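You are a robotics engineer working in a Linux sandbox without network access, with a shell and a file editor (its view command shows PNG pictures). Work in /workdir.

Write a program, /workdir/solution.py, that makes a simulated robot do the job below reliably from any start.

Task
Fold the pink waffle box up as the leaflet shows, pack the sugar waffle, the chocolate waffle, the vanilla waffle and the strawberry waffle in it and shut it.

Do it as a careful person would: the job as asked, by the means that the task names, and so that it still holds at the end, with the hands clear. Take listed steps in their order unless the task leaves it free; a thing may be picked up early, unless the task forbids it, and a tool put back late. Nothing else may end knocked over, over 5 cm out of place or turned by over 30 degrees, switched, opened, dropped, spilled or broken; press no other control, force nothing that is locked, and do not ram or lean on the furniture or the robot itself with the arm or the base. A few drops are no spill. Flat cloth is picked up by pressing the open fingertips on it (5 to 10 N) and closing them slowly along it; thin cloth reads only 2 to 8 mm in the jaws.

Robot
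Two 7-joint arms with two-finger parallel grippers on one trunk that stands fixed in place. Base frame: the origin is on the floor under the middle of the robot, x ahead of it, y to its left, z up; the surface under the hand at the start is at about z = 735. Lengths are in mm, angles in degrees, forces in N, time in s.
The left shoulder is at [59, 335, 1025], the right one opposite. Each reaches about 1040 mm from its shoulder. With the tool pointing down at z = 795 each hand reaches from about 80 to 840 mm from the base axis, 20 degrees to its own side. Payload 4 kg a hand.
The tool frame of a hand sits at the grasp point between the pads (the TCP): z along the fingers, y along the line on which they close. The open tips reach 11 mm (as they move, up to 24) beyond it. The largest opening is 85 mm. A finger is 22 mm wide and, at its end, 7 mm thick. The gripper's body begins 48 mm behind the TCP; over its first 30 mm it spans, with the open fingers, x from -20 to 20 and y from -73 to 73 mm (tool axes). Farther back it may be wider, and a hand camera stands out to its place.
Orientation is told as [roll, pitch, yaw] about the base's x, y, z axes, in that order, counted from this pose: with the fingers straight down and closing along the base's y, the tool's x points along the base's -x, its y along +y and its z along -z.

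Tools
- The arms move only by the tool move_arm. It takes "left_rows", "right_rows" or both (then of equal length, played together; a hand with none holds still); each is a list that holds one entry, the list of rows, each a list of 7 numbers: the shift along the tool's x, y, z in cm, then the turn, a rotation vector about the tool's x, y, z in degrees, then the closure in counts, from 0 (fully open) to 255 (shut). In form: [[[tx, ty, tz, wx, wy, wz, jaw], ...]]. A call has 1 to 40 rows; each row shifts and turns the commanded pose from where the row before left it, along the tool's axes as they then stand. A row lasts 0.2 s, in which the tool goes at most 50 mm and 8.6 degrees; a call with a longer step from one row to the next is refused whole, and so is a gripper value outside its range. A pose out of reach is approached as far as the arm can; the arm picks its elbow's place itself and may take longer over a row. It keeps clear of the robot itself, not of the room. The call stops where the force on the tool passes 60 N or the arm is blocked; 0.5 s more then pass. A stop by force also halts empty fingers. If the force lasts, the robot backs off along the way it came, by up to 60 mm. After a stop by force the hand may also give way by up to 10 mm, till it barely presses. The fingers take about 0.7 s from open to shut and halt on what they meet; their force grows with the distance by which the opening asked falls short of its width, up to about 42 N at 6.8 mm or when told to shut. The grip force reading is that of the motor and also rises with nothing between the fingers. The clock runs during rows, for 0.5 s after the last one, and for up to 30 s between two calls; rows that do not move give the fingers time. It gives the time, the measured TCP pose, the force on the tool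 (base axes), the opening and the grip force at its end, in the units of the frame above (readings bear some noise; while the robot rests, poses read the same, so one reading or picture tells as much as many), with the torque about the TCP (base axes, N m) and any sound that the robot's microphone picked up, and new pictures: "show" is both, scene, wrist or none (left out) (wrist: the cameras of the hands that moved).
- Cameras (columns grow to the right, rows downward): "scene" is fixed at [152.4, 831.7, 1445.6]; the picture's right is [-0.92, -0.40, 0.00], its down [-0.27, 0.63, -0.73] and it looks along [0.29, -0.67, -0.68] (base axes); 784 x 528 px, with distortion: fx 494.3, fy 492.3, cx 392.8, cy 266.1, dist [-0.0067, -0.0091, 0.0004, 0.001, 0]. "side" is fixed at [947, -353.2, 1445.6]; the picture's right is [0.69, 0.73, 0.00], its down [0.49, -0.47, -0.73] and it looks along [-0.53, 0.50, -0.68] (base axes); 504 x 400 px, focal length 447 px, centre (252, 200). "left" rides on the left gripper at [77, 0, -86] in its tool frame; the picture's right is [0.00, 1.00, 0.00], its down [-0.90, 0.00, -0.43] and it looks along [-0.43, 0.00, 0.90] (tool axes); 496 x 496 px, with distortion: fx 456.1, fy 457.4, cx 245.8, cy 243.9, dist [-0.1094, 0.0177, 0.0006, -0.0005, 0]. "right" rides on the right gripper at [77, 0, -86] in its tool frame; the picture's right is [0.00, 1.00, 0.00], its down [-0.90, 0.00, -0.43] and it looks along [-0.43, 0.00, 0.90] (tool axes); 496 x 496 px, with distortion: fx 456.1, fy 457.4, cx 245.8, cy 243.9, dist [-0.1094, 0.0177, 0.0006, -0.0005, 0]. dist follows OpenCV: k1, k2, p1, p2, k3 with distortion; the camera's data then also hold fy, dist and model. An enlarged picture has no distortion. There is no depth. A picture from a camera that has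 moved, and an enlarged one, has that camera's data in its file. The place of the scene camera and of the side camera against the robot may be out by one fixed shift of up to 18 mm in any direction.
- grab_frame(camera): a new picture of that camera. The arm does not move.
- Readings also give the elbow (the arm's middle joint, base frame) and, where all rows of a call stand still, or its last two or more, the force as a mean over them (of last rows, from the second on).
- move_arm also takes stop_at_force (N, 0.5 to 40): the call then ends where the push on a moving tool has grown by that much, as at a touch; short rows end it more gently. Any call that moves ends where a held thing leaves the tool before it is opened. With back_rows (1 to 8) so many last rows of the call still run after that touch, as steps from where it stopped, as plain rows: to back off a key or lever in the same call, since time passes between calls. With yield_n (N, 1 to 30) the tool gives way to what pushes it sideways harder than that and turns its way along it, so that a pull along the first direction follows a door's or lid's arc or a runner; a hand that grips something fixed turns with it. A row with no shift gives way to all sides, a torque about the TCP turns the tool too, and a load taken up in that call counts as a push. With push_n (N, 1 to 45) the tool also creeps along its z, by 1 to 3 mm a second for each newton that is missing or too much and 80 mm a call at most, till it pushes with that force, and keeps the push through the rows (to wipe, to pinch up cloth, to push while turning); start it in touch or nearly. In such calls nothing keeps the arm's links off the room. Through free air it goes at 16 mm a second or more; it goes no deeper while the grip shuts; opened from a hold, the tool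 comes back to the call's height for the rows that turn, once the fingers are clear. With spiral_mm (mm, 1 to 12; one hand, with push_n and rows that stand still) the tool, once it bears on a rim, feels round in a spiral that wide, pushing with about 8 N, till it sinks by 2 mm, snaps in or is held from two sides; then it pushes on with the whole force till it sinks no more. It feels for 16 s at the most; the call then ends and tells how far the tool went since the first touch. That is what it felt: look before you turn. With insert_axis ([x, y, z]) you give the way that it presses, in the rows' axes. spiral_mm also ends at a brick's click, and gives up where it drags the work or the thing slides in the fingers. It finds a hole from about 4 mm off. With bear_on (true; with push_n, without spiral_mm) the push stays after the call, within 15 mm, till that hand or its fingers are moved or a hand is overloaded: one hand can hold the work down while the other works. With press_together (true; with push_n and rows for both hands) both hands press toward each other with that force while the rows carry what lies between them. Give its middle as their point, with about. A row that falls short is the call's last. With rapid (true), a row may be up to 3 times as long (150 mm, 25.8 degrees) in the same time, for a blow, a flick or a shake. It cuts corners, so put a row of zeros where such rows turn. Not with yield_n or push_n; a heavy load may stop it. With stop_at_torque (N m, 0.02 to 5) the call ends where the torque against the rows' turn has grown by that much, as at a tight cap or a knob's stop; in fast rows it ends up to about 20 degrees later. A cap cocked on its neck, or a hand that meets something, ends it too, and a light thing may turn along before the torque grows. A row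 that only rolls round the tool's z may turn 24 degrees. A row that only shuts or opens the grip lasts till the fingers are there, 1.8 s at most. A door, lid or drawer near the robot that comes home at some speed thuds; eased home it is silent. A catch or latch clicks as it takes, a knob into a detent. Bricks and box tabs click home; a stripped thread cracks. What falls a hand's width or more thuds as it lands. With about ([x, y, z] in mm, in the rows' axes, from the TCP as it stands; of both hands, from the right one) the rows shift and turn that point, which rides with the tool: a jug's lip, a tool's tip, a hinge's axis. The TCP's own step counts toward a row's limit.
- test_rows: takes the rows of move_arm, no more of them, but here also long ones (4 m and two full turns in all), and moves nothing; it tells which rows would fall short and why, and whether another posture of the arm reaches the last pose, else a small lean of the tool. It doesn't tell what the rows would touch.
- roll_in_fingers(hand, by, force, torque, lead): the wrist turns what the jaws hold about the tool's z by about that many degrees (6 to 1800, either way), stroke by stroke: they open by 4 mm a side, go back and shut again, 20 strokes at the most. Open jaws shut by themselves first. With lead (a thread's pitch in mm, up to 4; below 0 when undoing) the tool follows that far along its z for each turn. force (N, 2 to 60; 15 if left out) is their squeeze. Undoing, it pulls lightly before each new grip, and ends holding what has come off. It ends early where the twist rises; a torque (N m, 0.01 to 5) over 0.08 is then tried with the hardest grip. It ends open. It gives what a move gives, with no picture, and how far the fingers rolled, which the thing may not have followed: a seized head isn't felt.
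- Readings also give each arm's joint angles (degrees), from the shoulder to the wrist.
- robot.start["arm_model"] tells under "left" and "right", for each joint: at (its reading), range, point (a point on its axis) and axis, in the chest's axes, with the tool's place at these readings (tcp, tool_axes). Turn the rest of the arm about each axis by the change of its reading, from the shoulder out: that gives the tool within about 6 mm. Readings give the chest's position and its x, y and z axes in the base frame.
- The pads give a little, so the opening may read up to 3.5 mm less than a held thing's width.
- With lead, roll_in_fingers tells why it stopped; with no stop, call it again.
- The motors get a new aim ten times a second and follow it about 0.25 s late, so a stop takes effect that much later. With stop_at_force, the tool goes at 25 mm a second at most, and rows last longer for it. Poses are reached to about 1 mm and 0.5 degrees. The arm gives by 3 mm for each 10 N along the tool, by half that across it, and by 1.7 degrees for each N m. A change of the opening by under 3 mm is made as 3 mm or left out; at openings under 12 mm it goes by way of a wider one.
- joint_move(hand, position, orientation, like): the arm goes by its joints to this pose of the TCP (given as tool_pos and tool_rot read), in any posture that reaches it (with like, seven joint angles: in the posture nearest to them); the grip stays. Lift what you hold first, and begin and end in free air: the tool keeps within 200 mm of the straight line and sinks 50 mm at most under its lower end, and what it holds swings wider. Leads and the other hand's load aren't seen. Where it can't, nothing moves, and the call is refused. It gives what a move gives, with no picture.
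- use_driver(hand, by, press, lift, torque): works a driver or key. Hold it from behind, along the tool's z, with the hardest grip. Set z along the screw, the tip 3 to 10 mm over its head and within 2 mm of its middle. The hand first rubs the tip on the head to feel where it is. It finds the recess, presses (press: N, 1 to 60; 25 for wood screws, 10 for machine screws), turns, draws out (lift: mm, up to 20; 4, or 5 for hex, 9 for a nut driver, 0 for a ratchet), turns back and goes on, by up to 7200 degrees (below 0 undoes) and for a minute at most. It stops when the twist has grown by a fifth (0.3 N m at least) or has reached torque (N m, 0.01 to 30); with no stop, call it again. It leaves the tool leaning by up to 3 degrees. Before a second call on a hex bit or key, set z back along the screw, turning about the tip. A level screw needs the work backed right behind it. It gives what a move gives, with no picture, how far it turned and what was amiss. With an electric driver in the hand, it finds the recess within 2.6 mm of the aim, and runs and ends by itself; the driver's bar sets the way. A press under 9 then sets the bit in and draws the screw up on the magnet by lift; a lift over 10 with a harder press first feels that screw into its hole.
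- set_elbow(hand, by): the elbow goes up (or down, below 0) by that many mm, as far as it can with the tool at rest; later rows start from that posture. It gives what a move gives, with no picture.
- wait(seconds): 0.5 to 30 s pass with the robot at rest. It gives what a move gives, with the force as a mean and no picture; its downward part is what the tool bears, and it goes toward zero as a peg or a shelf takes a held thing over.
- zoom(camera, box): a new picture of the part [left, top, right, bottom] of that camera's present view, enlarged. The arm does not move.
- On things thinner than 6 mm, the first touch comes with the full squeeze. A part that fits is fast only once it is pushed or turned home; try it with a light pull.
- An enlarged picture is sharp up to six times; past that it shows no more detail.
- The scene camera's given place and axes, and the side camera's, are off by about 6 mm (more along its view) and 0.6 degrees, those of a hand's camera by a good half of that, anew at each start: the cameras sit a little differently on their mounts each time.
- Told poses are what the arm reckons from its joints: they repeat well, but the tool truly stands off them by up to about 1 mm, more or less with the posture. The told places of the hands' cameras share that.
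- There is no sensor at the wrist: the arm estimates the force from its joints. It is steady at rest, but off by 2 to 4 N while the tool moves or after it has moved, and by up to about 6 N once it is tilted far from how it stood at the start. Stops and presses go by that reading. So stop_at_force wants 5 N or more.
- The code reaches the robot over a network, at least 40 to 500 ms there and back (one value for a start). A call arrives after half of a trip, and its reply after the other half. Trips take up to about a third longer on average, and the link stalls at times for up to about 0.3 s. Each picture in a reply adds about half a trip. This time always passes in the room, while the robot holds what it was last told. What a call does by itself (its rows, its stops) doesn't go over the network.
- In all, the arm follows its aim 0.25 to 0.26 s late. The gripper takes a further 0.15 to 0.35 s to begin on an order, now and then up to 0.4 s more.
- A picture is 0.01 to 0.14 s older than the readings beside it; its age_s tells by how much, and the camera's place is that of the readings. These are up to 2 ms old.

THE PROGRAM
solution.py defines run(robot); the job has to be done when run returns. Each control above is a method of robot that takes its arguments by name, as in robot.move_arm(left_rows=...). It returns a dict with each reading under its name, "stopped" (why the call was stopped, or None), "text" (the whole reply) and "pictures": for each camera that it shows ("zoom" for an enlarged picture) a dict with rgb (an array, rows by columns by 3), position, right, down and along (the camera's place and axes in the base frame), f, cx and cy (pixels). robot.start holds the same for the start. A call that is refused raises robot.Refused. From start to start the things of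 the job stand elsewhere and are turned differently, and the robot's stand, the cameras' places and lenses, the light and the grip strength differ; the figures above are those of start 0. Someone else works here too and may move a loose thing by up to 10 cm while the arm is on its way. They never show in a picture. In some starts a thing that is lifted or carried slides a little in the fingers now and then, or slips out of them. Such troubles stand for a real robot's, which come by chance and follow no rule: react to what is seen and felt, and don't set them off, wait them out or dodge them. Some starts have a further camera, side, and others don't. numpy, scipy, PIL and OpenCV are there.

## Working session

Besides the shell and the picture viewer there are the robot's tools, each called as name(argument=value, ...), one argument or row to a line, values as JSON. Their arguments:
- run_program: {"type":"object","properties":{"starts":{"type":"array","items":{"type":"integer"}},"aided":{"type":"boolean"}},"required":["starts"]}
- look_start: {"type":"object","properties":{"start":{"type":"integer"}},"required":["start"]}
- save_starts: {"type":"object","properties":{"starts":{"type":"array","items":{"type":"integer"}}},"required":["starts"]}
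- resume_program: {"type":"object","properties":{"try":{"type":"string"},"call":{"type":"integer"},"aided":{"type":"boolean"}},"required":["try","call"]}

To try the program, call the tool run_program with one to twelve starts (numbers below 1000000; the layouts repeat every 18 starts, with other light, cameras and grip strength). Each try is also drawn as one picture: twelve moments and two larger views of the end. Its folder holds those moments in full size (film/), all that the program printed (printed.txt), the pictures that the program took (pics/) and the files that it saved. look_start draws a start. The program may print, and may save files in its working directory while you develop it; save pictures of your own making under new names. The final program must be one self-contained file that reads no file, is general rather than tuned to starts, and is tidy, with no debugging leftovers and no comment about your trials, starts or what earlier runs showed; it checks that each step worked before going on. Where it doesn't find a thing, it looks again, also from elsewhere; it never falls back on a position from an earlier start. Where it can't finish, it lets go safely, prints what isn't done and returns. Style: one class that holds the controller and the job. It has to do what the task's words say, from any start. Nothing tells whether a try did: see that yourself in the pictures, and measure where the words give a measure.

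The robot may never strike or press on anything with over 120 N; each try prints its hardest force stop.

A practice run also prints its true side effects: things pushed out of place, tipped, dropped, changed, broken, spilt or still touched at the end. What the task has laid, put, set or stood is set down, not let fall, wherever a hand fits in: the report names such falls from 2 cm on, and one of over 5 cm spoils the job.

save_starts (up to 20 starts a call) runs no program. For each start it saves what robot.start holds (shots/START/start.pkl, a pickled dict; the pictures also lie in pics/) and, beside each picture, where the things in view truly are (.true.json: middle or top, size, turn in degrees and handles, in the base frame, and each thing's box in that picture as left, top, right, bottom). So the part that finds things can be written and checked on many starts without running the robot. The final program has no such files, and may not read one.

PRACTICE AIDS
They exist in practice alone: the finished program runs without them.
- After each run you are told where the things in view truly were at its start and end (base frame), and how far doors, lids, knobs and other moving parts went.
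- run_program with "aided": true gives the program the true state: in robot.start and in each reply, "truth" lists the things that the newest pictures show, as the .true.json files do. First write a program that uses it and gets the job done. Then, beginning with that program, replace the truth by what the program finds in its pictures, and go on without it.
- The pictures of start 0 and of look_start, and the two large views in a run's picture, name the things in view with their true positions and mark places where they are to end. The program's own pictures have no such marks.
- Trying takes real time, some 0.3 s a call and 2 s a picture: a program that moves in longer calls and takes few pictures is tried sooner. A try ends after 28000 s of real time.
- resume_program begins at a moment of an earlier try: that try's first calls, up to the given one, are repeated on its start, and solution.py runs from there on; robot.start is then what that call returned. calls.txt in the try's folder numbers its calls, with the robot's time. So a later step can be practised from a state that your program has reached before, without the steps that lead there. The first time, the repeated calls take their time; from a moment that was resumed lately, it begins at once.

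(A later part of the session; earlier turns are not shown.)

```bash
cd /workdir && sed -n 1,420p solution.py
```

```text
"""Folds a roll-front waffle box from its flat blank, packs four waffles in it and shuts it.

Box frame: origin on the table under the middle of the box's floor, y from the front wall to the lid,
x across and away from the robot, z up. A pose on the table is (x, y, yaw).
Lengths are in mm, angles in degrees, forces in N.
"""
import re

import cv2
import numpy as np
from scipy.optimize import least_squares
from scipy.spatial.distance import cdist
from scipy.spatial.transform import Rotation

LEFT, RIGHT = "left", "right"
ACROSS, UP = np.array([1.0, 0.0, 0.0]), np.array([0.0, 0.0, 1.0])
TOOL_DOWN = np.diag([-1.0, 1.0, -1.0])
TABLE = 735.0

# The arms and their grippers.
FULL_OPENING = 85.0
PAD_HALF_WIDTH, PAD_THICKNESS = 11.0, 6.5
GIVE_SIDEWAYS, GIVE_DOWN = 0.7, 0.6
WRIST_TO_TCP, SHORTEST_REACH, LONGEST_REACH = 309.5, 252.0, 700.0
PRESSING_REACH, PRESSING_MOMENT = 835.0, 25000.0
MIDDLE_YAW = {LEFT: 120.0, RIGHT: -100.0}

# How far the mount of a fixed camera and that of a hand's camera may be off: shifts, then turns.
MOUNT_DOUBT = (np.array([6.0, 6.0, 8.0, 0.3, 0.3, 0.3]), np.array([1.5, 1.5, 2.0, 0.15, 0.15, 0.15]))

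# The redness and the yellowness of the table and of the card, and how far the card's colour shows beyond its edges.
WOOD, PINK = (0.37, 0.6), (0.42, 0.02)
FRINGE = 1.7

# The blank, measured between the middles of its creases.
CARD = 2.0
HALF_X, HALF_Y = 106.3, 85.5
WALL, RIM, INNER = 48.5, 5.7, 45.5
EAR_Y = 82.7
LID, LID_HALF_X, WING, FLAP = 161.5, 102.0, 38.5, 40.0
LID_Y = HALF_Y + WALL

# The openings with which a hand holds the rolled front wall.
LOOSE_PINCH, TIGHT_PINCH = 8.3, 4.0


def strip(root, end, length):
    """The outline of a panel with these half widths at its crease and at its end."""
    return np.array([(-root, 0.0), (root, 0.0), (end, length), (-end, length)])


FRONT_EAR = np.array([(1.2, 0.0), (45.6, 0.0), (45.6, 40.0), (35.2, 58.3), (1.2, 58.3)])
BACK_EAR = np.array([(1.2, 0.0), (45.6, 0.0), (45.6, 37.0), (35.6, 54.6), (1.2, 54.6)])
WING_OUTLINE = np.array([(4.5, 0.0), (157.0, 0.0), (139.6, 39.8), (51.5, 39.8), (34.0, 31.0), (19.5, 20.3), (10.0, 10.0)])

# Each panel: the one it hangs on, its crease's place and heading there, and its outline (x along the crease).
# The floor and the back wall hang on the crease between them, and their angles count from the table.
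PANELS = {
    "floor": (None, (0.0, HALF_Y), 180.0, strip(HALF_X, HALF_X, 2 * HALF_Y)),
    "far wall": ("floor", (-HALF_X, HALF_Y), 90.0, strip(EAR_Y, EAR_Y, 47.7)),
    "near wall": ("floor", (HALF_X, HALF_Y), -90.0, strip(EAR_Y, EAR_Y, 47.7)),
    "far front ear": ("far wall", (EAR_Y, 0.0), -90.0, FRONT_EAR * (-1, 1)),
    "far back ear": ("far wall", (-EAR_Y, 0.0), 90.0, BACK_EAR),
    "near front ear": ("near wall", (-EAR_Y, 0.0), 90.0, FRONT_EAR),
    "near back ear": ("near wall", (EAR_Y, 0.0), -90.0, BACK_EAR * (-1, 1)),
    "front wall": ("floor", (0.0, 2 * HALF_Y), 0.0, strip(105.5, 105.5, WALL)),
    "rim": ("front wall", (0.0, WALL), 0.0, strip(102.5, 102.5, RIM)),
    "inner wall": ("rim", (0.0, RIM), 0.0, strip(102.5, 100.3, INNER + 0.5)),
    "back wall": (None, (0.0, HALF_Y), 0.0, strip(105.5, 105.5, WALL)),
    "lid": ("back wall", (0.0, WALL), 0.0, strip(LID_HALF_X, LID_HALF_X, LID)),
    "far wing": ("lid", (LID_HALF_X, 0.0), -90.0, WING_OUTLINE * (-1, 1)),
    "near wing": ("lid", (-LID_HALF_X, 0.0), 90.0, WING_OUTLINE),
    "flap": ("lid", (0.0, LID), 0.0, strip(96.3, 85.2, FLAP + 0.7)),
}

# The least, the usual and the greatest angles of an open box that rests on its lid, and of one that stands on its floor.
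ON_LID = {"floor": (25.0, 38.0, 70.0), "back wall": (-10.0, 0.0, 10.0)}
ON_FLOOR = {"floor": (-10.0, 0.0, 10.0), "back wall": (25.0, 36.0, 70.0)}

# The other things: half sizes, and the leaflet's face from the middle of its foot.
TRAY = np.array([85.0, 125.0, 12.0])
WAFFLE = np.array([42.0, 27.5, 20.0])
POCKET_PITCH = np.array([15.6, 16.3])
LEAFLET_HALF_WIDTH, LEAFLET_SLOPE = 210.0, 0.506

# How the waffles' ridges look: their lightness against the lightest part, their redness and their yellowness.
FLAVOURS = {"sugar": (0.88, 0.47, 0.8), "chocolate": (0.52, 0.48, 0.34),
            "vanilla": (0.84, 0.12, 0.2), "strawberry": (0.88, 0.56, 0.02)}

# Where each waffle goes in the box, and how the hand leans there so that its knuckles clear the nearest wall.
BEDS = {"sugar": (47.5, 40.0, -3.0), "chocolate": (-47.5, 40.0, -3.0),
        "vanilla": (47.5, -27.0, 6.0), "strawberry": (-47.5, -27.0, 6.0)}

# The fingertips' heights with a waffle, that of its top as it crosses a wall, and the grip that leaves no dent.
CARRYING_HEIGHT, LOWEST_HEIGHT, CROSSING_TOP = 45.0, 7.0, 84.0
GRIP_OPENING, EMPTY_GRIP, LIGHT_GRIP = 49.6, 0.5, (1.3, 6.5)

# How far from a waffle's middle the walls must be for the fingers to get down beside it.
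FINGER_ROOM = np.array([12.0, 46.0, 0.0])

# Where the box is taken to slide it. The first of these panels that stands higher than its angle decides:
# that angle, the hand, its place in the box frame, its yaw, and the fingertips' height.
HANDLES = {"floor": (20.0, LEFT, HALF_X, 72.0, 270.0, 34.0), "back wall": (20.0, RIGHT, 0.0, RIM / 2 - HALF_Y, 0.0, 33.0),
           "far wall": (60.0, LEFT, HALF_X, 0.0, 90.0, 14.0), "near wall": (60.0, LEFT, -HALF_X, 0.0, 90.0, 14.0)}

# The outermost places of the hands in each step: hand, fingertips in the box frame, yaw, lean toward +y, opening.
STATIONS = {
    "far wall": [(RIGHT, -70, 0, 2, -90, -20, 85), (LEFT, 176, 0, 0, 0, 0, 70), (LEFT, 110, 0, 14, 90, 0, 45)],
    "near wall": [(RIGHT, 30, 0, 2, -90, -20, 85), (LEFT, -176, 0, 0, 0, 0, 70)],
    "back ears": [(RIGHT, 0, -35, 2, -90, -20, 85), (LEFT, 141, 123, 17, 90, 0, 22), (LEFT, -141, 123, 17, 90, 0, 22)],
    "front ears": [(RIGHT, 141, -123, 17, -90, -12, 22), (RIGHT, -141, -123, 17, -90, 0, 22)],
    "front wall": [(RIGHT, 0, -206, 0, -90, 0, 60), (RIGHT, 0, -60, 9, 0, 0, 40), (LEFT, 110, 0, 14, 90, 0, 45)],
    "back wall": [(LEFT, 106, 60, 20, 270, -43, 30), (LEFT, 106, 105, 26, 270, 47, 0), (RIGHT, 0, 82, 121, -90, -35, 85)],
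    "far wing": [(RIGHT, -62, 219, 2, -90, -36, 85), (LEFT, 162, 229, 0, 0, 0, 55), (LEFT, 110, 72, 34, 270, 0, 45)],
    "near wing": [(RIGHT, 25, 219, 2, -90, -36, 85), (LEFT, -162, 229, 0, 0, 0, 55)],
    "flap": [(RIGHT, 0, 195, 2, -90, -36, 85), (LEFT, 0, 356, 0, 270, 0, 70)],
    "setting upright": [(LEFT, 106, 78, 32, 270, 29, 30), (LEFT, 106, 60, 20, 270, -10, 30)],
    "packing": [(RIGHT, 46, 40, 12, 0, 0, 58), (RIGHT, -46, -27, 16, 0, 0, 58)],
    "lid": [(LEFT, 0, 348, 45, 180, 33, 76), (LEFT, 0, 55, 26, 180, 33, 76)],
}
# The steps that are best done at one place, with the pose of the box that suits the arms best.
STAGES = [(("far wall", "near wall", "back ears", "front ears", "front wall", "back wall"), (480.0, 220.0, 0.0)),
          (("far wing", "near wing", "flap", "setting upright", "packing", "lid"), (480.0, 50.0, 0.0))]


def sin(angle):
    return np.sin(np.radians(angle))


def cos(angle):
    return np.cos(np.radians(angle))


def turn(axis, angle):
    """The matrix of a turn about an axis."""
    return cv2.Rodrigues(np.radians(angle) * np.asarray(axis, float))[0]


def wrap(angle, period=360.0):
    return (angle + period / 2) % period - period / 2


def attitude(yaw, lean_x=0.0, lean_y=0.0):
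    """Tool axes for fingers that point down, with the wrist leaning toward +x and +y."""
    return turn([-lean_y, lean_x, 0.0], 1.0) @ turn(UP, yaw) @ TOOL_DOWN


def attitude_of(axes):
    """The yaw and the two leans that give these tool axes."""
    back = -axes[:, 2]
    lean = np.degrees(np.arccos(np.clip(back[2], -1, 1))) * back[:2] / max(np.hypot(*back[:2]), 1e-9)
    upright = turn([lean[1], -lean[0], 0.0], 1.0) @ axes @ TOOL_DOWN
    return np.array([np.degrees(np.arctan2(upright[1, 0], upright[0, 0])), *lean])


def tip_reach(opening):
    """How far the fingertips stand beyond the TCP."""
    return 23.7 - 0.94 * (56.96 - np.sqrt(57.15 ** 2 - (opening / 2 - 4.7) ** 2))


def hand_corners(opening):
    """The outermost points of a hand and its camera, in the tool frame."""
    tip, knuckle = tip_reach(opening), opening / 2 + 33.0
    half = np.array([(11, opening / 2 + PAD_THICKNESS, tip), (-11, opening / 2 + PAD_THICKNESS, tip),
                     (20, knuckle, tip - 37), (-20, knuckle, tip - 37), (20, max(knuckle, 62), -45), (-20, max(knuckle, 62), -45),
                     (-55, 20, -104), (99, 17, -85), (78, 47, -140)])
    return np.vstack([half, half * (1, -1, 1)])


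def placed(poses, points):
    """Points of a thing in the base frame, for one pose of it or for an array of poses."""
    x, y, yaw = np.moveaxis(np.asarray(poses, float)[..., None], -2, 0)
    u, v, w = np.asarray(points, float).T
    return np.stack([x + u * cos(yaw) - v * sin(yaw), y + u * sin(yaw) + v * cos(yaw), TABLE + w + 0 * x], -1)


def within(pose, points):
    """Points of the base frame in the frame of a thing."""
    return (points - [pose[0], pose[1], TABLE]) @ turn(UP, pose[2])


def on_tray(tray, pose):
    """Whether a pose lies within the tray's outline."""
    return bool(np.all(np.abs(within(tray, np.array([*pose[:2], TABLE]))[:2]) < TRAY[:2]))


def grid(*axes):
    """All combinations of these values, one to a row."""
    return np.stack(np.meshgrid(*axes, indexing="ij"), -1).reshape(-1, len(axes))


def steps(reach, step):
    return np.arange(-(reach // step), reach // step + 1) * step


def panel_frames(angles):
    """The axes and the origin of each panel in the box frame, with the creases at these angles."""
    frames = {None: (np.eye(3), CARD / 2 * UP)}
    for name, (parent, crease, heading, _) in PANELS.items():
        axes, origin = frames[parent]
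        frames[name] = axes @ turn(UP, heading) @ turn(ACROSS, angles[name]), origin + axes[:, :2] @ crease
    return np.array([frames[name][0] for name in PANELS]), np.array([frames[name][1] for name in PANELS])


def folded(angles, panels, points):
    """Points, each given in the frame of its panel, in the box frame."""
    axes, origins = panel_frames(angles)
    return np.einsum("nij,nj->ni", axes[panels], points) + origins[panels]


def edge_points(spacing):
    """Points along the panels' outlines: their panels, places and directions."""
    rows = []
    for panel, (*_, outline) in enumerate(PANELS.values()):
        for start, end in zip(outline, np.roll(outline, -1, 0)):
            length = np.linalg.norm(end - start)
            rows += [(panel, *(start + (end - start) * (i + 0.5) / (length // spacing)), 0.0, *(end - start) / length, 0.0)
                     for i in range(int(length // spacing))]
    rows = np.array(rows)
    return rows[:, 0].astype(int), rows[:, 1:4], rows[:, 4:]


# ---------------------------------------------------------------- pictures

def make_view(camera, picture, cast=(0.0, 0.0)):
    """A picture without its distortion and its colour cast, with its pixels sorted by colour."""
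    lens = np.array([[picture["f"], 0, picture["cx"]], [0, picture.get("fy", picture["f"]), picture["cy"]], [0, 0, 1]], float)
    rgb = cv2.undistort(np.ascontiguousarray(picture["rgb"]), lens, np.array(picture.get("dist", np.zeros(5)), float))
    red, green, blue = np.moveaxis(cv2.GaussianBlur(rgb.astype(np.float32), (0, 0), 0.8) + 4.0, -1, 0)
    redness, yellowness = np.log(red / green) - cast[0], np.log(green / blue) - cast[1]
    return {"camera": camera, "picture": picture, "cast": cast, "lens": lens, "rgb": rgb,
            "redness": redness, "yellowness": yellowness, "light": green,
            "position": np.array(picture["position"], float),
            "axes": np.array([picture["right"], picture["down"], picture["along"]], float),
            "pink": (redness > 0.24) & (yellowness < 0.3) & (red > 40),
            "wood": (redness > 0.18) & (yellowness > 0.36) & (red > 40),
            "blue": (redness < -0.03) & (yellowness < 0.05) & (green > 15) & (green < 90),
            "white": (np.abs(redness) < 0.17) & (yellowness < 0.3) & (green > 80)}


def on_hand(view):
    return view["camera"] in (LEFT, RIGHT)


def in_camera(view, mount, points):
    """Points in a camera's axes, given its mount's error: a shift and a rotation vector."""
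    return ((points - view["position"]) @ view["axes"].T - mount[:3]) @ turn(mount[3:], 1.0)


def to_pixels(view, points):
    """Where points, given in a camera's axes, show in its picture."""
    depth = np.where(points[..., 2:] > 10.0, points[..., 2:], 1e-3)
    return points[..., :2] / depth * view["lens"].diagonal()[:2] + view["lens"][:2, 2]


def sample(image, pixels):
    """The picture's values at these pixels, interpolated; zero outside it."""
    flat = np.clip(pixels.reshape(-1, 2), -9, 9999).astype(np.float32)
    flat = np.vstack([flat, np.zeros((1000 - len(flat) % 1000, 2), np.float32)]).reshape(-1, 1000, 2)
    values = cv2.remap(image.astype(np.float32), flat, None, cv2.INTER_LINEAR)
    return values.ravel()[:pixels.size // 2].reshape(pixels.shape[:-1])


def colour_cast(views):
    """How far the redness and the yellowness of the table and the card are off in these views of one camera."""
    points = grid(np.arange(300.0, 700.0, 10.0), np.arange(-450.0, 650.0, 10.0), [TABLE])
    colours = []
    for view in views:
        pixels = to_pixels(view, in_camera(view, np.zeros(6), points))
        pixels = pixels[sample(view["light"], pixels) > 40.0]
        colours.extend(np.c_[sample(view["redness"], pixels), sample(view["yellowness"], pixels)] + view["cast"])
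    colours, casts = np.reshape(colours, (-1, 2)), grid(steps(0.45, 0.02), steps(0.29, 0.02))
    shares = [np.exp(-(cdist(casts + usual, colours) / 0.07) ** 2).sum(1) / (len(colours) + 100) for usual in (WOOD, PINK)]
    return casts[np.argmax(np.log(np.add(shares, 0.03)).sum(0) - 6.0 * np.sum(casts ** 2, 1))]


def silhouette(view, polygons):
    """The pixels that polygons, given in a camera's axes, cover."""
    mask = np.zeros(view["pink"].shape, np.uint8)
    for polygon in polygons:
        corners = []
        for start, end in zip(polygon, np.roll(polygon, -1, 0)):
            if start[2] > 15.0:
                corners.append(start)
            if (start[2] > 15.0) != (end[2] > 15.0):
                corners.append(start + (end - start) * (15.0 - start[2]) / (end[2] - start[2]))
        if corners:
            cv2.fillPoly(mask, [np.round(to_pixels(view, np.array(corners)) * 8).astype(np.int32)], 1, shift=3)
    return mask


def soften(misses, scale):
    """Residuals whose squares grow slowly beyond this scale, so that false matches count little."""
    return np.sign(misses) * scale * np.sqrt(np.log1p((misses / scale) ** 2))


class WaffleBoxJob:
    """The controller of the two arms and the job that they do."""

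    def __init__(self, robot):
        self.robot = robot
        self.reading = robot.start
        chest = np.array(robot.start["chest axes"], float).T
        self.shoulder = {hand: robot.start["chest position"] + chest @ robot.start["arm_model"][hand]["point"][1] for hand in (LEFT, RIGHT)}
        self.aim = {hand: self.pose(hand) for hand in (LEFT, RIGHT)}
        self.opening = {hand: FULL_OPENING for hand in (LEFT, RIGHT)}
        self.relief = {}
        self.clicks = 0
        self.pinched = self.carrying = False
        self.mounts = {camera: np.zeros(6) for camera in robot.start["pictures"]}
        self.casts = {camera: np.zeros(2) for camera in self.mounts}
        self.angles = dict.fromkeys(PANELS, 0.0)
        self.box, self.tray, self.leaflet = np.zeros(3), None, None

    # ---------------------------------------------------------------- arms

    def pose(self, hand):
        """The measured TCP and tool axes."""
        angles = Rotation.from_euler("xyz", self.reading[hand + "_tool_rot"], degrees=True)
        return np.array(self.reading[hand + "_tool_pos"], float), angles.as_matrix() @ TOOL_DOWN

    def force(self, hand):
        return np.array(self.reading[hand + "_wrist_force"], float)

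    def is_empty(self, hand):
        """Whether the fingers squeeze nothing, in two readings running."""
        if self.reading[hand + "_gripper_force"] < EMPTY_GRIP:
            self.rest(0.5)
        return self.reading[hand + "_gripper_force"] < EMPTY_GRIP

    def move(self, hand, way, step=45.0, **options):
        """Goes straight through the waypoints (TCP, axes[, opening]); a repeated one waits for a row.

        Tells whether the hand got to the end. Card that slides off the fingers stops a call, but not the move;
        nor does a waffle that only slides in them.
        """
        place, axes = self.aim[hand]
        poses, rows = [], []
        for goal, goal_axes, *opening in way:
            self.opening[hand] = opening[0] if opening else self.opening[hand]
            jaw = int(round(255 * (1 - self.opening[hand] / FULL_OPENING)))
            rotation = Rotation.from_matrix(axes.T @ goal_axes).as_rotvec(degrees=True)
            count = int(max(1, np.ceil(np.linalg.norm(goal - place) / step), np.ceil(np.linalg.norm(rotation) / 8.0)))
            shift, rotation = (goal - place) / count, rotation / count
            for _ in range(count):
                rows.append([*map(float, axes.T @ shift / 10), *map(float, rotation), jaw])
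                place, axes = place + shift, axes @ turn(rotation, 1.0)
                poses.append((place, axes, self.opening[hand]))
        self.aim[hand] = place, axes
        for first in range(0, len(rows), 40):
            reply = self.reading = self.robot.move_arm(**{hand + "_rows": [rows[first:first + 40]]}, **options)
            self.clicks += str(reply.get("heard")).count("click")
            if self.carrying and self.is_empty(hand):
                self.carrying = False
                raise RuntimeError("a waffle has slipped out of the fingers")
            if reply["stopped"] or "out of reach" in reply["text"]:
                self.aim[hand] = self.pose(hand)
                slid = re.search(r"row (\d+).*held thing", reply["stopped"] or "")
                if not slid:
                    return False
                return self.move(hand, poses[first + int(slid[1]):] or poses[-1:], step, **options)
        return True

    def shift(self, hand, by, step=45.0, **options):
        place, axes = self.aim[hand]
        return self.move(hand, [(place + by, axes)], step, **options)

    def rest(self, seconds):
        self.reading = self.robot.wait(seconds=seconds)

    def travel(self, hand, goal, goal_axes, opening=None, height=130.0):
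        """Rises to this height over the table, crosses over, turning the way the wrist allows, and comes down."""
        place, axes = self.aim[hand]
        level = TABLE + height + tip_reach(0.0)
        start = np.array([place[0], place[1], max(place[2], level)])
        end = np.array([goal[0], goal[1], max(goal[2], level)])
        first, last = attitude_of(axes), attitude_of(goal_axes)
        first[0], last[0] = MIDDLE_YAW[hand] + wrap(np.array([first[0], last[0]]) - MIDDLE_YAW[hand])
        count = int(max(np.linalg.norm(end - start) / 44, np.linalg.norm(last - first) / 7.8)) + 1
        way = [(start + t * (end - start), attitude(*(first + t * (last - first)))) for t in np.linspace(0, 1, count + 1)]
        opening = self.opening[hand] if opening is None else opening
        way = [way[0]] + [(*pose, opening) for pose in way[1:] + [(goal, goal_axes)]]
        if not self.move(hand, way):
            raise RuntimeError(f"the {hand} hand did not get to its place")

    def swing_to(self, hand, goal, goal_axes):
        """Goes by the joints to a pose in free air, into a posture with the elbow outward and room for the wrist to turn."""
        mirror = 1.0 if hand == RIGHT else -1.0
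        bearing = mirror * np.degrees(np.arctan2(*(goal - self.shoulder[hand])[1::-1]))
        roll = min(160.0 + mirror * attitude_of(goal_axes)[0] - bearing, 165.0)
        like = [float(bearing) - 20.0, 35.0, -30.0, 85.0, 15.0, 65.0, float(roll)]
        orientation = Rotation.from_matrix(goal_axes @ TOOL_DOWN).as_euler("xyz", degrees=True)
        try:
            self.reading = self.robot.joint_move(hand=hand, position=goal.tolist(), orientation=orientation.tolist(), like=like)
        except self.robot.Refused:
            self.travel(hand, goal, goal_axes)
        self.aim[hand] = self.pose(hand)

    # ---------------------------------------------------------------- box frame

    def at(self, x, y, z):
        """A point of the box frame in the base frame."""
        return np.array([*self.box[:2], TABLE]) + self.along(x, y, z)

    def along(self, x, y, z):
        """A vector of the box frame in the base frame."""
        return turn(UP, self.box[2]) @ [x, y, z]

    def axes(self, yaw, lean_x=0.0, lean_y=0.0):
        """An attitude that is told in the box frame."""
        return turn(UP, self.box[2]) @ attitude(yaw, lean_x, lean_y)

    @staticmethod
    def tip_at(point, axes, opening):
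        """The TCP pose that puts the middle between the fingertips over a point, their lowest corner at its height."""
        drop = PAD_HALF_WIDTH * abs(axes[2, 0]) + (opening / 2 + PAD_THICKNESS) * abs(axes[2, 1])
        return point + drop * UP - tip_reach(opening) * axes[:, 2], axes

    def confirm_box(self):
        """Refines the box's pose from new views; it must not have changed much."""
```

```bash
cd /workdir && sed -n 420,860p solution.py
```

```text
        """Refines the box's pose from new views; it must not have changed much."""
        before = self.box
        if not self.locate_box(self.take()) or np.linalg.norm(self.box - before) > 12.0:
            raise RuntimeError("the box is not where it was")

    def approach(self, hand, goal, goal_axes, opening, height=70.0):
        """Travels to over a pose at the box, higher if its floor is raised, and comes down if the box is still there."""
        height += HALF_Y * sin(self.angles["floor"])
        self.travel(hand, np.array([*goal[:2], TABLE + height + tip_reach(0.0)]), goal_axes, opening, height)
        self.confirm_box()
        if not self.move(hand, [(goal, goal_axes)]):
            raise RuntimeError(f"the {hand} hand met something over the box")

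    def hold(self, hand, x, y, axes, push=34.0, against=(0.0, 0.0), height=70.0, level=CARD):
        """Presses the card on the table with both fingertips, till that hand is lifted off.

        The arm pushes sideways as it gives; that push is taken out, or turned against the one to come.
        """
        self.approach(hand, *self.tip_at(self.at(x, y, level + 3), axes, FULL_OPENING), FULL_OPENING, height)
        free = self.force(hand)
        most = min(push, PRESSING_MOMENT / np.linalg.norm((self.aim[hand][0] - self.shoulder[hand])[:2]))
        for push in (float(most), 0.8 * float(most)):
            press = dict(push_n=push, bear_on=True, insert_axis=[float(v) for v in -UP @ axes])
            self.move(hand, [self.aim[hand]] * 4, **press)
            sideways = (self.force(hand) - free - self.along(*against, 0.0)) * [1, 1, 0]
            if self.move(hand, [(self.aim[hand][0] + GIVE_SIDEWAYS * sideways, axes)] * 3, **press):
                break
        self.relief[hand] = GIVE_DOWN * push * UP - GIVE_SIDEWAYS * sideways
        self.confirm_box()
        if (self.force(hand) - free)[2] < 0.4 * push:
            raise RuntimeError(f"the {hand} hand does not hold the box down")

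    def lift_off(self, hand):
        """Unloads a hand that presses along the way it was loaded, so that it drags nothing, and lifts it."""
        start = self.pose(hand)[0]
        place, axes = self.aim[hand]
        eased = place + self.relief.pop(hand, 0.0)
        self.move(hand, [(eased, axes), (eased + 25.0 * UP, axes)], step=10.0)
        for _ in range(2):
            self.aim[hand] = self.pose(hand)
            if self.aim[hand][0][2] > start[2] + 12:
                break
            self.shift(hand, 25.0 * UP, step=12.5)
        self.aim[hand] = self.pose(hand)

    def drag(self, handle, goal):
        """Takes the box by a standing wall and slides it to a new pose (x, y, yaw)."""
        hand, x, y, yaw, tips = handle
        axes = self.axes(yaw)
        place = self.tip_at(self.at(x, y, tips), axes, 0.0)[0]
        over = place + 4.0 * np.sign(self.along(x, y, 0.0) @ axes[:, 1]) * axes[:, 1]
        self.approach(hand, over, axes, 45.0)
        self.move(hand, [(over, axes, 20.0), (place, axes, 0.0)] + [(place, axes)] * 4)
        origin = self.at(0, 0, 0)
        change = np.r_[goal[:2] - self.box[:2], 0.0]
        swing = wrap(goal[2] - self.box[2])
        way = [(origin + t * change + turn(UP, t * swing) @ (place - origin), turn(UP, t * swing) @ axes)
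               for t in np.linspace(0, 1, 2 + int(max(np.linalg.norm(change) / 20, abs(swing) / 4)))]
        self.box = np.array(goal, float)
        self.move(hand, way + way[-1:] + [(*way[-1], 45.0)] * 4)

    # ---------------------------------------------------------------- finding things

    def seen(self, view, points):
        """Points of the base frame in the axes of a view's camera."""
        return in_camera(view, self.mounts[view["camera"]], points)

    def agreement(self, views, colour, poses, inside, outside=None):
        """For each pose of a thing: how well its points show in its colour, and those around it as table."""
        score = np.zeros(len(poses))
        for view in views:
            own, wood = view[colour].astype(np.float32), view["wood"].astype(np.float32)
            for points, image in ((inside, own - 2 * wood), (outside, 0.5 * wood - own)):
                for first in range(0, len(poses) * (points is not None), 5000):
                    pixels = to_pixels(view, self.seen(view, placed(poses[first:first + 5000], points)))
                    score[first:first + 5000] += sample(image, pixels).mean(1)
        return score

    def search(self, views, colour, around, reach, swing, inside, outside=None, step=12.0):
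        """The pose of a thing that agrees best with the views, and how well it does."""
        best = np.asarray(around, float)
        for _ in range(3):
            poses = best + grid(steps(reach, step), steps(reach, step), steps(swing, step / 3))
            score = self.agreement(views, colour, poses, inside, outside)
            best = poses[np.argmax(score - 1e-5 * np.linalg.norm(poses - best, axis=1))]
            reach, swing, step = 1.5 * step, step / 2, step / 3
        return best, score.max()

    def patch(self, views, colour, size, height=0.0):
        """The middle of the square of this size, on the table in reach, that shows most of a colour."""
        xs, ys = np.arange(150.0, 900.0, 10.0), np.arange(-600.0, 800.0, 10.0)
        points = grid(xs, ys, [TABLE + height])
        votes = sum(sample(view[colour] - 1.0 * view["wood"], to_pixels(view, self.seen(view, points))) for view in views)
        votes = cv2.blur(np.maximum(votes, -0.2).reshape(len(xs), len(ys)), (int(size / 10),) * 2)
        return np.array([*points[np.argmax(votes), :2], 0.0])

    def box_points(self, **changes):
        """Points all over the box as it is folded now, or with some angles changed, in the box frame."""
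        panels, points, _ = edge_points(24.0)
        middles = np.array([[*outline.mean(0), 0.0] for *_, outline in PANELS.values()])
        return folded({**self.angles, **changes}, panels, points + 0.05 * (middles[panels] - points))

    def box_mask(self, view):
        """The pixels of a view that the box should cover."""
        faces = [np.c_[outline, np.full(len(outline), side * CARD / 2)] @ axes.T + origin
                 for axes, origin, (*_, outline) in zip(*panel_frames(self.angles), PANELS.values()) for side in (-1, 1)]
        return silhouette(view, [self.seen(view, placed(self.box, face)) for face in faces])

    def outline_matches(self, view, reach):
        """Pairs the box's outline, as it should show, with the nearest edges between pink and table.

        Gives the points' panels, their places in them, the outline's normals and the edges' pixels.
        """
        panels, points, directions = edge_points(5.0)

        def shown(which, local):
            return self.seen(view, placed(self.box, folded(self.angles, which, local)))

        mask = self.box_mask(view)
        middle = shown(panels, points)
        pixels = to_pixels(view, middle)
        normals = (to_pixels(view, shown(panels, points + directions)) - pixels)[:, ::-1] * (1, -1)
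        normals /= np.linalg.norm(normals, axis=1, keepdims=True) + 1e-9
        normals *= np.sign(sample(mask, pixels - 4 * normals) - sample(mask, pixels + 4 * normals))[:, None]
        face = np.sign(np.sum((to_pixels(view, shown(panels, points + UP)) - pixels) * normals, 1))
        points = points + face[:, None] * CARD / 2 * UP
        pixels = to_pixels(view, shown(panels, points))
        keep = (middle[:, 2] > 40) & (sample(mask, pixels + 2 * normals) < 0.2) & (sample(mask, pixels - 4 * normals) > 0.8)
        keep &= sample(mask, pixels + 7 * normals) < 0.2

        scale = view["lens"][0, 0] / np.maximum(middle[:, 2], 40.0)
        fringe = (FRINGE * scale + 0.3)[:, None] * normals
        offsets = steps(min(45.0, np.max(scale[keep], initial=1.0) * reach + 2.0), 1.0)
        line = (pixels + fringe)[:, None] + offsets[:, None] * normals[:, None]
        level = sample(view["yellowness"], line) - 0.33
        inward = (2.5 + 1.5 * scale)[:, None, None] * normals[:, None]
        edge = (level < 0) & (np.roll(level, -1, 1) >= 0) & (np.abs(offsets) < scale[:, None] * reach + 1.0)
        edge &= (sample(view["pink"], line - inward) > 0.9) & (sample(view["wood"], line + 3 * normals[:, None]) > 0.9)
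        edge[:, -1] = False
        rows = np.flatnonzero(keep & edge.any(1))
        nearest = np.argmin(np.where(edge, np.abs(offsets + 0.5), np.inf), 1)[rows]
        offset = offsets[nearest] + level[rows, nearest] / (level[rows, nearest] - level[rows, nearest + 1])
        return panels[rows], points[rows], normals[rows], pixels[rows] + offset[:, None] * normals[rows]

    def fit_box(self, views, creases=(), cameras=(), reaches=(12.0, 6.0, 3.0)):
        """Fits the box's pose, the angles of some creases and the mounts of some cameras to its outline.

        Gives the length of outline that agrees.
        """
        def state():
            return np.r_[self.box, [self.angles[name] for name in creases], *[self.mounts[name] for name in cameras]]

        def adopt(values):
            self.box = values[:3].copy()
            self.angles.update(zip(creases, values[3:]))
            self.mounts.update(zip(cameras, values[3 + len(creases):].reshape(-1, 6).copy()))

        def misses(values):
            adopt(values)
            result = []
            for view, (panels, points, normals, pixels) in zip(views, matches):
                shown = self.seen(view, placed(self.box, folded(self.angles, panels, points)))
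                scale = view["lens"][0, 0] / shown[:, 2]
                result.append(np.sum((to_pixels(view, shown) - pixels) * normals, 1) / np.hypot(0.8, 0.7 * scale))
            return np.concatenate(result)

        expected = np.r_[state()[:3 + len(creases)], np.zeros(6 * len(cameras))]
        doubt = np.r_[3.0, 3.0, 1.0, [4.0] * len(creases), *[MOUNT_DOUBT[name in (LEFT, RIGHT)] for name in cameras]]
        for reach in reaches:
            matches = [self.outline_matches(view, reach) for view in views]
            softness = max(1.0, reach / 4)
            fit = least_squares(lambda values: np.r_[soften(misses(values), softness), (values - expected) / doubt],
                                state(), method="lm", diff_step=1e-5, x_scale=doubt, ftol=1e-4)
            agreeing = np.abs(misses(fit.x)) < 1.5
        return 5.0 * agreeing.sum()

    def true_cameras(self, views):
        """Fits the cameras' mounts to the box's outline: first on the hands, then the fixed ones, which may be far off."""
        near = list(filter(on_hand, views))
        self.box, _ = self.search(near, "pink", self.box, 60.0, 8.0, self.box_points())
        self.fit_box(near, cameras=(LEFT, RIGHT), reaches=(25.0, 12.0))
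        for camera in self.mounts.keys() - {LEFT, RIGHT}:
            own = [view for view in views if view["camera"] == camera]
            shown, _ = self.search(own, "pink", self.box, 72.0, 0.0, self.box_points())
            self.mounts[camera][:3] += own[0]["axes"][:, :2] @ (self.box - shown)[:2]
        self.fit_box(views, cameras=list(self.mounts), reaches=(12.0, 12.0, 6.0, 3.0))

    def take(self, *cameras):
        """New views from these cameras, or from all."""
        return [make_view(name, self.robot.grab_frame(camera=name)["pictures"][name], self.casts[name]) for name in cameras or self.mounts]

    def balance(self, views):
        """Learns each camera's colour cast from these views, and gives them back without it."""
        self.casts = {camera: colour_cast([view for view in views if view["camera"] == camera]) for camera in self.casts}
        return [make_view(view["camera"], view["picture"], self.casts[view["camera"]]) for view in views]

    def track(self, views, colour, pose, inside, outside=None):
        """A thing's pose, which is changed only where another one agrees clearly better with the views."""
        best, score = self.search(views, colour, pose, 120.0, 30.0, inside, outside, step=15.0)
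        return best if score > self.agreement(views, colour, pose[None], inside, outside)[0] + 0.25 else pose

    def on_table_colour(self, view):
        """The share of the box's points that a view shows as table, of those that it shows as table or box."""
        pixels = to_pixels(view, self.seen(view, placed(self.box, self.box_points())))
        wood, pink = sample(view["wood"], pixels).sum(), sample(view["pink"], pixels).sum()
        return wood / (wood + pink + 30.0)

    def scan_crease(self, views, crease):
        """Sets a crease to the angle with which the box covers most pink and least table; the front wall stops at the ears."""
        expected, scores = self.angles[crease], {}
        for angle in np.r_[expected, np.arange(0.0, 90.0 if crease == "front wall" else 125.0, 8.0)]:
            self.angles[crease] = angle
            scores[angle] = -2.0 * abs(angle - expected)
            for view in views:
                mask = self.box_mask(view).astype(bool)
                area = (np.linalg.norm(view["position"] - self.at(0, 0, 0)) / view["lens"][0, 0]) ** 2
                scores[angle] += min(area, 1.5) * (int(view["pink"][mask].sum()) - int(view["wood"][mask].sum()))
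        self.angles[crease] = max(scores, key=scores.get)

    def locate_box(self, views, creases=()):
        """Updates the box's pose and the angles of these creases; tells whether the views bear them out.

        A lid that is nearly shut has no outline of its own, so its angle is told only by what it covers.
        """
        for crease in creases:
            self.scan_crease(views, crease)
        before = self.box
        self.box = self.track(views, "pink", self.box, self.box_points())
        if self.box is not before:
            self.fit_box(views, reaches=(25.0, 12.0))
            for crease in creases:
                self.scan_crease(views, crease)
        raised = [crease for crease in PANELS if crease in (*creases, "floor") and crease != "lid" and self.angles[crease] > 0.0]
        outline = self.fit_box(views, raised)
        return outline > 400.0 and max(map(self.on_table_colour, views)) < 0.3

    def locate_tray(self, views):
        """Finds the tray, where a hand's camera shows something blue with waffles on it, or follows it if it has been moved."""
        ring = np.vstack([grid(np.linspace(-0.9, 0.9, 10), [-1, 1], [1]), grid([-1, 1], np.linspace(-0.9, 0.9, 10), [1])])
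        points = np.vstack([ring * (TRAY - (4, 4, 2)), ring * (TRAY - (12, 12, 7))]), ring * (TRAY + (10, 10, -12))
        if self.tray is not None:
            self.tray = self.track(views, "blue", self.tray, *points)
            return
        for view in filter(on_hand, views):
            middle = view["position"] + view["axes"][2] * (TABLE - view["position"][2]) / view["axes"][2, 2]
            waffles = [pose for pose, *_ in self.find_waffles(view, middle, reach=300.0)]
            if len(waffles) > 1:
                pose, score = self.search(views, "blue", np.mean(waffles, 0), 110.0, 90.0, *points)
                if score > 0.6 and sum(on_tray(pose, waffle) for waffle in waffles) > 1:
                    self.tray = pose
                    return

    def locate_leaflet(self, views):
        """Finds the leaflet, or follows it if it has been moved."""
        across = np.linspace(-1, 1, 13) * (LEAFLET_HALF_WIDTH - 4)
        face = grid([0.0], across, [3.0, 8.0, 50.0, 110.0])
        beside = grid([0.0], np.array([-1, 1]) * (LEAFLET_HALF_WIDTH + 12), np.arange(5.0, 50.0, 10.0))
        face, beside = (points + LEAFLET_SLOPE * points[:, 2:] * ACROSS for points in (face, beside))
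        points = face, np.vstack([beside, grid([-5.0, -20.0], across, [0.0])])
        if self.leaflet is None:
            middle = self.patch(filter(on_hand, views), "white", 200.0)
            pose, _ = self.search(views, "white", middle - (100.0, 0.0, 0.0), 200.0, 45.0, *points, step=18.0)
        else:
            pose = self.track(views, "white", self.leaflet, *points)
        if pose is not self.leaflet:
            pose, score = self.search(views, "white", pose, 120.0, 4.0, *points, step=6.0)
            self.leaflet = pose if score > 0.6 else self.leaflet

    def locate_neighbours(self, views):
        self.locate_tray(views)
        self.locate_leaflet(views)

    def find_waffles(self, view, middle, top=24.0, reach=220.0):
        """The waffles around a point whose tops lie about this high over the table: pose, top and flavour, clearest first.

        They are known by their five by three dark pockets, and told apart by the colour of the ridges.
        One whose pockets show clearly too large or too small lies higher or lower than that.
        """
        offsets = steps(reach, 1.0)
        pixels = to_pixels(view, self.seen(view, placed((*middle[:2], 0.0), grid(offsets, offsets, [top]))))
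        red = sample(view["rgb"][..., 0], pixels).reshape(len(offsets), -1)
        light = np.log(red + 8.0)
        depth = cv2.GaussianBlur(light, (0, 0), 5.0) - cv2.GaussianBlur(light, (0, 0), 1.3)
        contrast = np.sqrt(cv2.GaussianBlur(depth ** 2, (0, 0), 4.0) + 0.07 ** 2)
        depth = cv2.GaussianBlur(np.tanh(2.0 * depth / contrast), (0, 0), 1.0)
        pockets = grid(steps(2, 1.0), steps(1, 1.0), [0.0]) * (*POCKET_PITCH, 0.0)
        ridges = np.vstack([grid(np.arange(-2.5, 3), steps(1, 1.0), [0.0]), grid(steps(2, 1.0), np.arange(-1.5, 2), [0.0])])
        ridges *= (*POCKET_PITCH, 0.0)

        def score(poses, size=1.0):
            values = [sample(depth, placed(poses, size * points)[..., 1::-1] + reach).mean(1) for points in (pockets, ridges)]
            return values[0] - values[1]

        smooth = cv2.GaussianBlur(depth, (0, 0), 2.5)
        spots = np.argwhere((smooth == cv2.dilate(smooth, np.ones((7, 7)))) & (smooth > 0.3)) - reach
        poses = np.array([(*spot, yaw) for spot in spots for yaw in np.arange(0.0, 180.0, 4.0)]).reshape(-1, 3)
        waffles = []
        for pose in poses[np.argsort(-score(poses))[:200]]:
            for step in (1.0, 0.3):
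                near = pose + step * grid(*[steps(3, 1.0)] * 3)
                pose = near[np.argmax(score(near))]
            waffles.append(max((score(pose[None], size)[0], size, *pose) for size in 1.0 + steps(0.13, 0.02)))
        found = []
        for value, size, x, y, yaw in sorted(waffles, reverse=True):
            shown = np.array([middle[0] + x, middle[1] + y, yaw])
            point = np.array([*shown[:2], TABLE + top])
            if abs(size - 1.0) > 0.05:
                point = view["position"] + (point - view["position"]) / size
            pose, height = np.array([*point[:2], yaw]), point[2] - TABLE
            overlaps = any(np.all(np.abs(within(other, placed(pose, pockets))) < WAFFLE, 1).any() for other, *_ in found)
            if value > 1.15 and not overlaps:
                found.append((pose, height, self.flavour(view, placed(shown, size * ridges + top * UP))))
        return found

    def flavour(self, view, ridges):
        pixels = to_pixels(view, self.seen(view, ridges))
        light, redness, yellowness = (sample(view[name], pixels) for name in ("light", "redness", "yellowness"))
        look = np.array([np.median(light) / np.percentile(light, 85), np.median(redness), np.median(yellowness)])
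        return min(FLAVOURS, key=lambda flavour: np.linalg.norm(look - FLAVOURS[flavour]))

    # ---------------------------------------------------------------- folding

    def flap_poses(self, hinge, outward, yaw, opening):
        """Gives a function for the poses of a hand that works on a flap with the sides of its two fingers.

        Its arguments: how far the fingers' near sides stand out from the crease, the height of their tips,
        by how much the first finger is higher than the second, and by how much it is nearer to the crease.
        """
        outward = turn(UP, self.box[2]) @ [*outward, 0.0]
        along = np.cross(UP, outward)
        span = opening + PAD_THICKNESS

        def pose(out, height, higher=0.0, nearer=0.0):
            axes = turn(outward, np.degrees(higher / span)) @ turn(UP, np.degrees(nearer / span)) @ self.axes(yaw)
            point = self.at(*hinge, height) + outward * (out + PAD_HALF_WIDTH)
            return point - tip_reach(opening) * axes[:, 2], axes

        return pose, outward

    def catch_edge(self, hand, pose, outward, length, opening, push=9.0, height=70.0):
        """Gets the fingers' sides behind the edge of a flap that lies flat on the table.

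        One finger bears on the edge and lifts it by friction; then the other, still down on the table,
        takes the edge over well above its tip. Gives the table's height, the edge's distance from the
        crease, and the rows of that handover.
        """
        lead = 5.0
        self.travel(hand, *pose(length + 10, 5.0, -0.8, lead), opening, height)
        free = self.force(hand)
        self.move(hand, [pose(length + 10, -5.0, -0.8, lead)], step=2.5, stop_at_force=6.0)
        floor = self.pose(hand)[0][2] - pose(length + 10, 0.0, -0.8, lead)[0][2] - 0.4
        out = length + lead / 2 - push * GIVE_SIDEWAYS
        self.move(hand, [pose(length + 8, floor, -0.8, lead), pose(out, floor, -0.8, lead)], step=2.5)
        for _ in range(2):
            missing = push - (self.force(hand) - free) @ outward
            if abs(missing) < 2.0:
                break
            out -= np.clip(missing * GIVE_SIDEWAYS, -4, 4)
            self.move(hand, [pose(out, floor, -0.8, lead)], step=2.5)
        way = [pose(out - 0.4 * t, floor + 3.5 * t, -0.8 + 7 * t, lead) for t in np.linspace(0.25, 1, 4)]
        way += [pose(out - 0.4, floor + 3.5, 6.2, lead * t) for t in np.linspace(0.5, -1, 4)]
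        way += [pose(out - 1.0 - 0.5 * t, floor + 3.5 + 2.5 * t, 6.2 * (1 - t), -lead) for t in np.linspace(0.33, 1, 3)]
        return floor, out - lead / 2 + push * GIVE_SIDEWAYS, way

    def fold_flap(self, hand, hinge, outward, length, angle, yaw, opening=70.0, dwell=7.0):
        """Folds a flat flap over to this angle and keeps it there till the crease has set."""
        pose, outward = self.flap_poses(hinge, outward, yaw, opening)
        floor, edge, way = self.catch_edge(hand, pose, outward, length, opening)
        overlap = 9.0
        for a in np.arange(25.0, 86.0, 6.0):
            squeeze = np.interp(a, [25, 45, 85], [6.5, 5.0, 1.0])
            way.append(pose(length * cos(a) + (edge - length) - squeeze, floor + length * sin(a) - overlap))
        radius = length - overlap - 2
        over = [pose(radius * cos(a) + (edge - length) - 1.0 * sin(a), floor + 1 + radius * sin(a) + 0.5 * cos(a))
                for a in np.linspace(92, angle, 2 + int((angle - 92) / 8))]
        self.move(hand, way + over)
        self.rest(dwell)
        self.move(hand, over[::-2] + [pose(18.0, floor + radius), pose(18.0, floor + length + 12)])

    def fold_ear(self, hand, side, end, axes):
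        """Swings an ear inward with one finger, while the other backs its side wall from outside."""
        angle = 146.0

        def pose(a, opening, gap=0.0):
            pushing = min(1.0, a / 90.0)
            inward = 40 * sin(a) - (gap + 10.0) * (1 - pushing) - PAD_THICKNESS * (a <= 90) * pushing
            along = 40 * cos(a) + PAD_HALF_WIDTH * pushing
            middle = self.at(side * (HALF_X - inward + opening / 2), end * (EAR_Y + along), 17.0)
            return (*self.tip_at(middle, axes, opening), opening)

        def backed(a):
            return max(40 * sin(a) + 2.0, 16.0)

        self.travel(hand, *pose(0.0, 22.0, 14.0), height=70.0)
        way = [pose(a, 22.0) for a in (0.0, 15.0, 30.0)] + [pose(30.0, opening) for opening in (29.0, 36.0, 43.0, 50.0, 50.0)]
        way += [pose(a, 50.0) for a in np.linspace(45, 105, 5)]
        way += [pose(a, backed(a) + 6 * (angle - a) / (angle - 105)) for a in np.linspace(105, angle, 5)[1:]]
        self.move(hand, way)
        self.rest(4.5)
        self.move(hand, [pose(120.0, 50.0), pose(100.0, 50.0), pose(80.0, 50.0), pose(62.0, 50.0)])

    def raise_front(self, hand):
        """Lifts the front wall, with the rim and the inner wall that hang on it, off the table and stands it up."""
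        length, opening = WALL + RIM + INNER, 60.0
        pose, outward = self.flap_poses((0, -HALF_Y), (0, -1), -90.0, opening)
        floor, edge, way = self.catch_edge(hand, pose, outward, length, opening, push=7.0)
        for a in np.arange(11.0, 88.0, 4.0):
            radius = np.interp(a, [10, 30], [length - 1, length - 3])
            squeeze = np.interp(a, [10, 45, 85], [5.0, 4.0, 1.0])
            overlap = np.interp(a, [10, 50, 85], [9.0, 11.0, 18.0])
            way.append(pose(radius * cos(a) + (edge - length) - squeeze, floor + radius * sin(a) - overlap))
        self.move(hand, way)
        self.rest(2.0)
        self.move(hand, [pose(40.0, 70.0), pose(100.0, 55.0), pose(115.0, 55.0)], step=20.0)

    def straddle(self, outer, height, opening, lean=0.0):
        """The pose of a hand across the front wall, given the y of its outer finger's pad."""
        return (*self.tip_at(self.at(0, outer + opening / 2 * cos(lean), height), self.axes(0, -8, lean), opening), opening)

    def roll_front(self, hand, highest=np.inf):
        """Rolls the inner wall over the ears with one finger, till the other has come down outside the front wall."""
        way = [(-196.0, 62.0), (-164.0, 74.0)] + [(-129 + 38 * cos(a) - PAD_THICKNESS, 51 + 33 * sin(a)) for a in np.linspace(95, 0, 9)]
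        self.travel(hand, *self.straddle(-236.0, 55.0, 46.0), height=55.0)
        self.move(hand, [self.straddle(y, min(z, highest), 46.0) for y, z in way], step=12.0)

    def regain_front(self, hand):
        """Stands a rolled front wall that has sprung back up again, with one finger over its inner wall."""
        self.travel(hand, *self.straddle(-175.0, 20.0, 40.0, -35.0), height=70.0)
        way = [self.straddle(-125.0, 20.0, 40.0, -35.0), self.straddle(-88.0, 32.0, 40.0, -35.0)]
        self.move(hand, way + [self.straddle(-88.0, 32.0, 40.0, lean) for lean in np.linspace(-30, 0, 7)], step=8.0)

    def pinch_front(self, hand):
        """Pinches the inner wall against the front wall, rising so that its tabs ride over the floor, and then holds it loosely."""
        outer = -HALF_Y - CARD / 2
        place, axes = self.aim[hand]
        way = [(np.r_[place[:2], self.straddle(outer, 36.0, 46.0)[0][2]], axes), self.straddle(outer, 30.0, 38.0)]
        for _ in range(3):
            if not self.move(hand, way + [self.straddle(outer, 8.0, 38.0)], step=5.0, stop_at_force=22.0):
                raise RuntimeError("the fingers met something at the front wall")
            way = [self.straddle(outer, 8.0, opening) for opening in np.linspace(34.0, TIGHT_PINCH, 7)]
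            self.move(hand, way + [self.straddle(outer + 2.0, height, TIGHT_PINCH) for height in (8, 8, 10, 12, 14, 16, 16, 16)])
```

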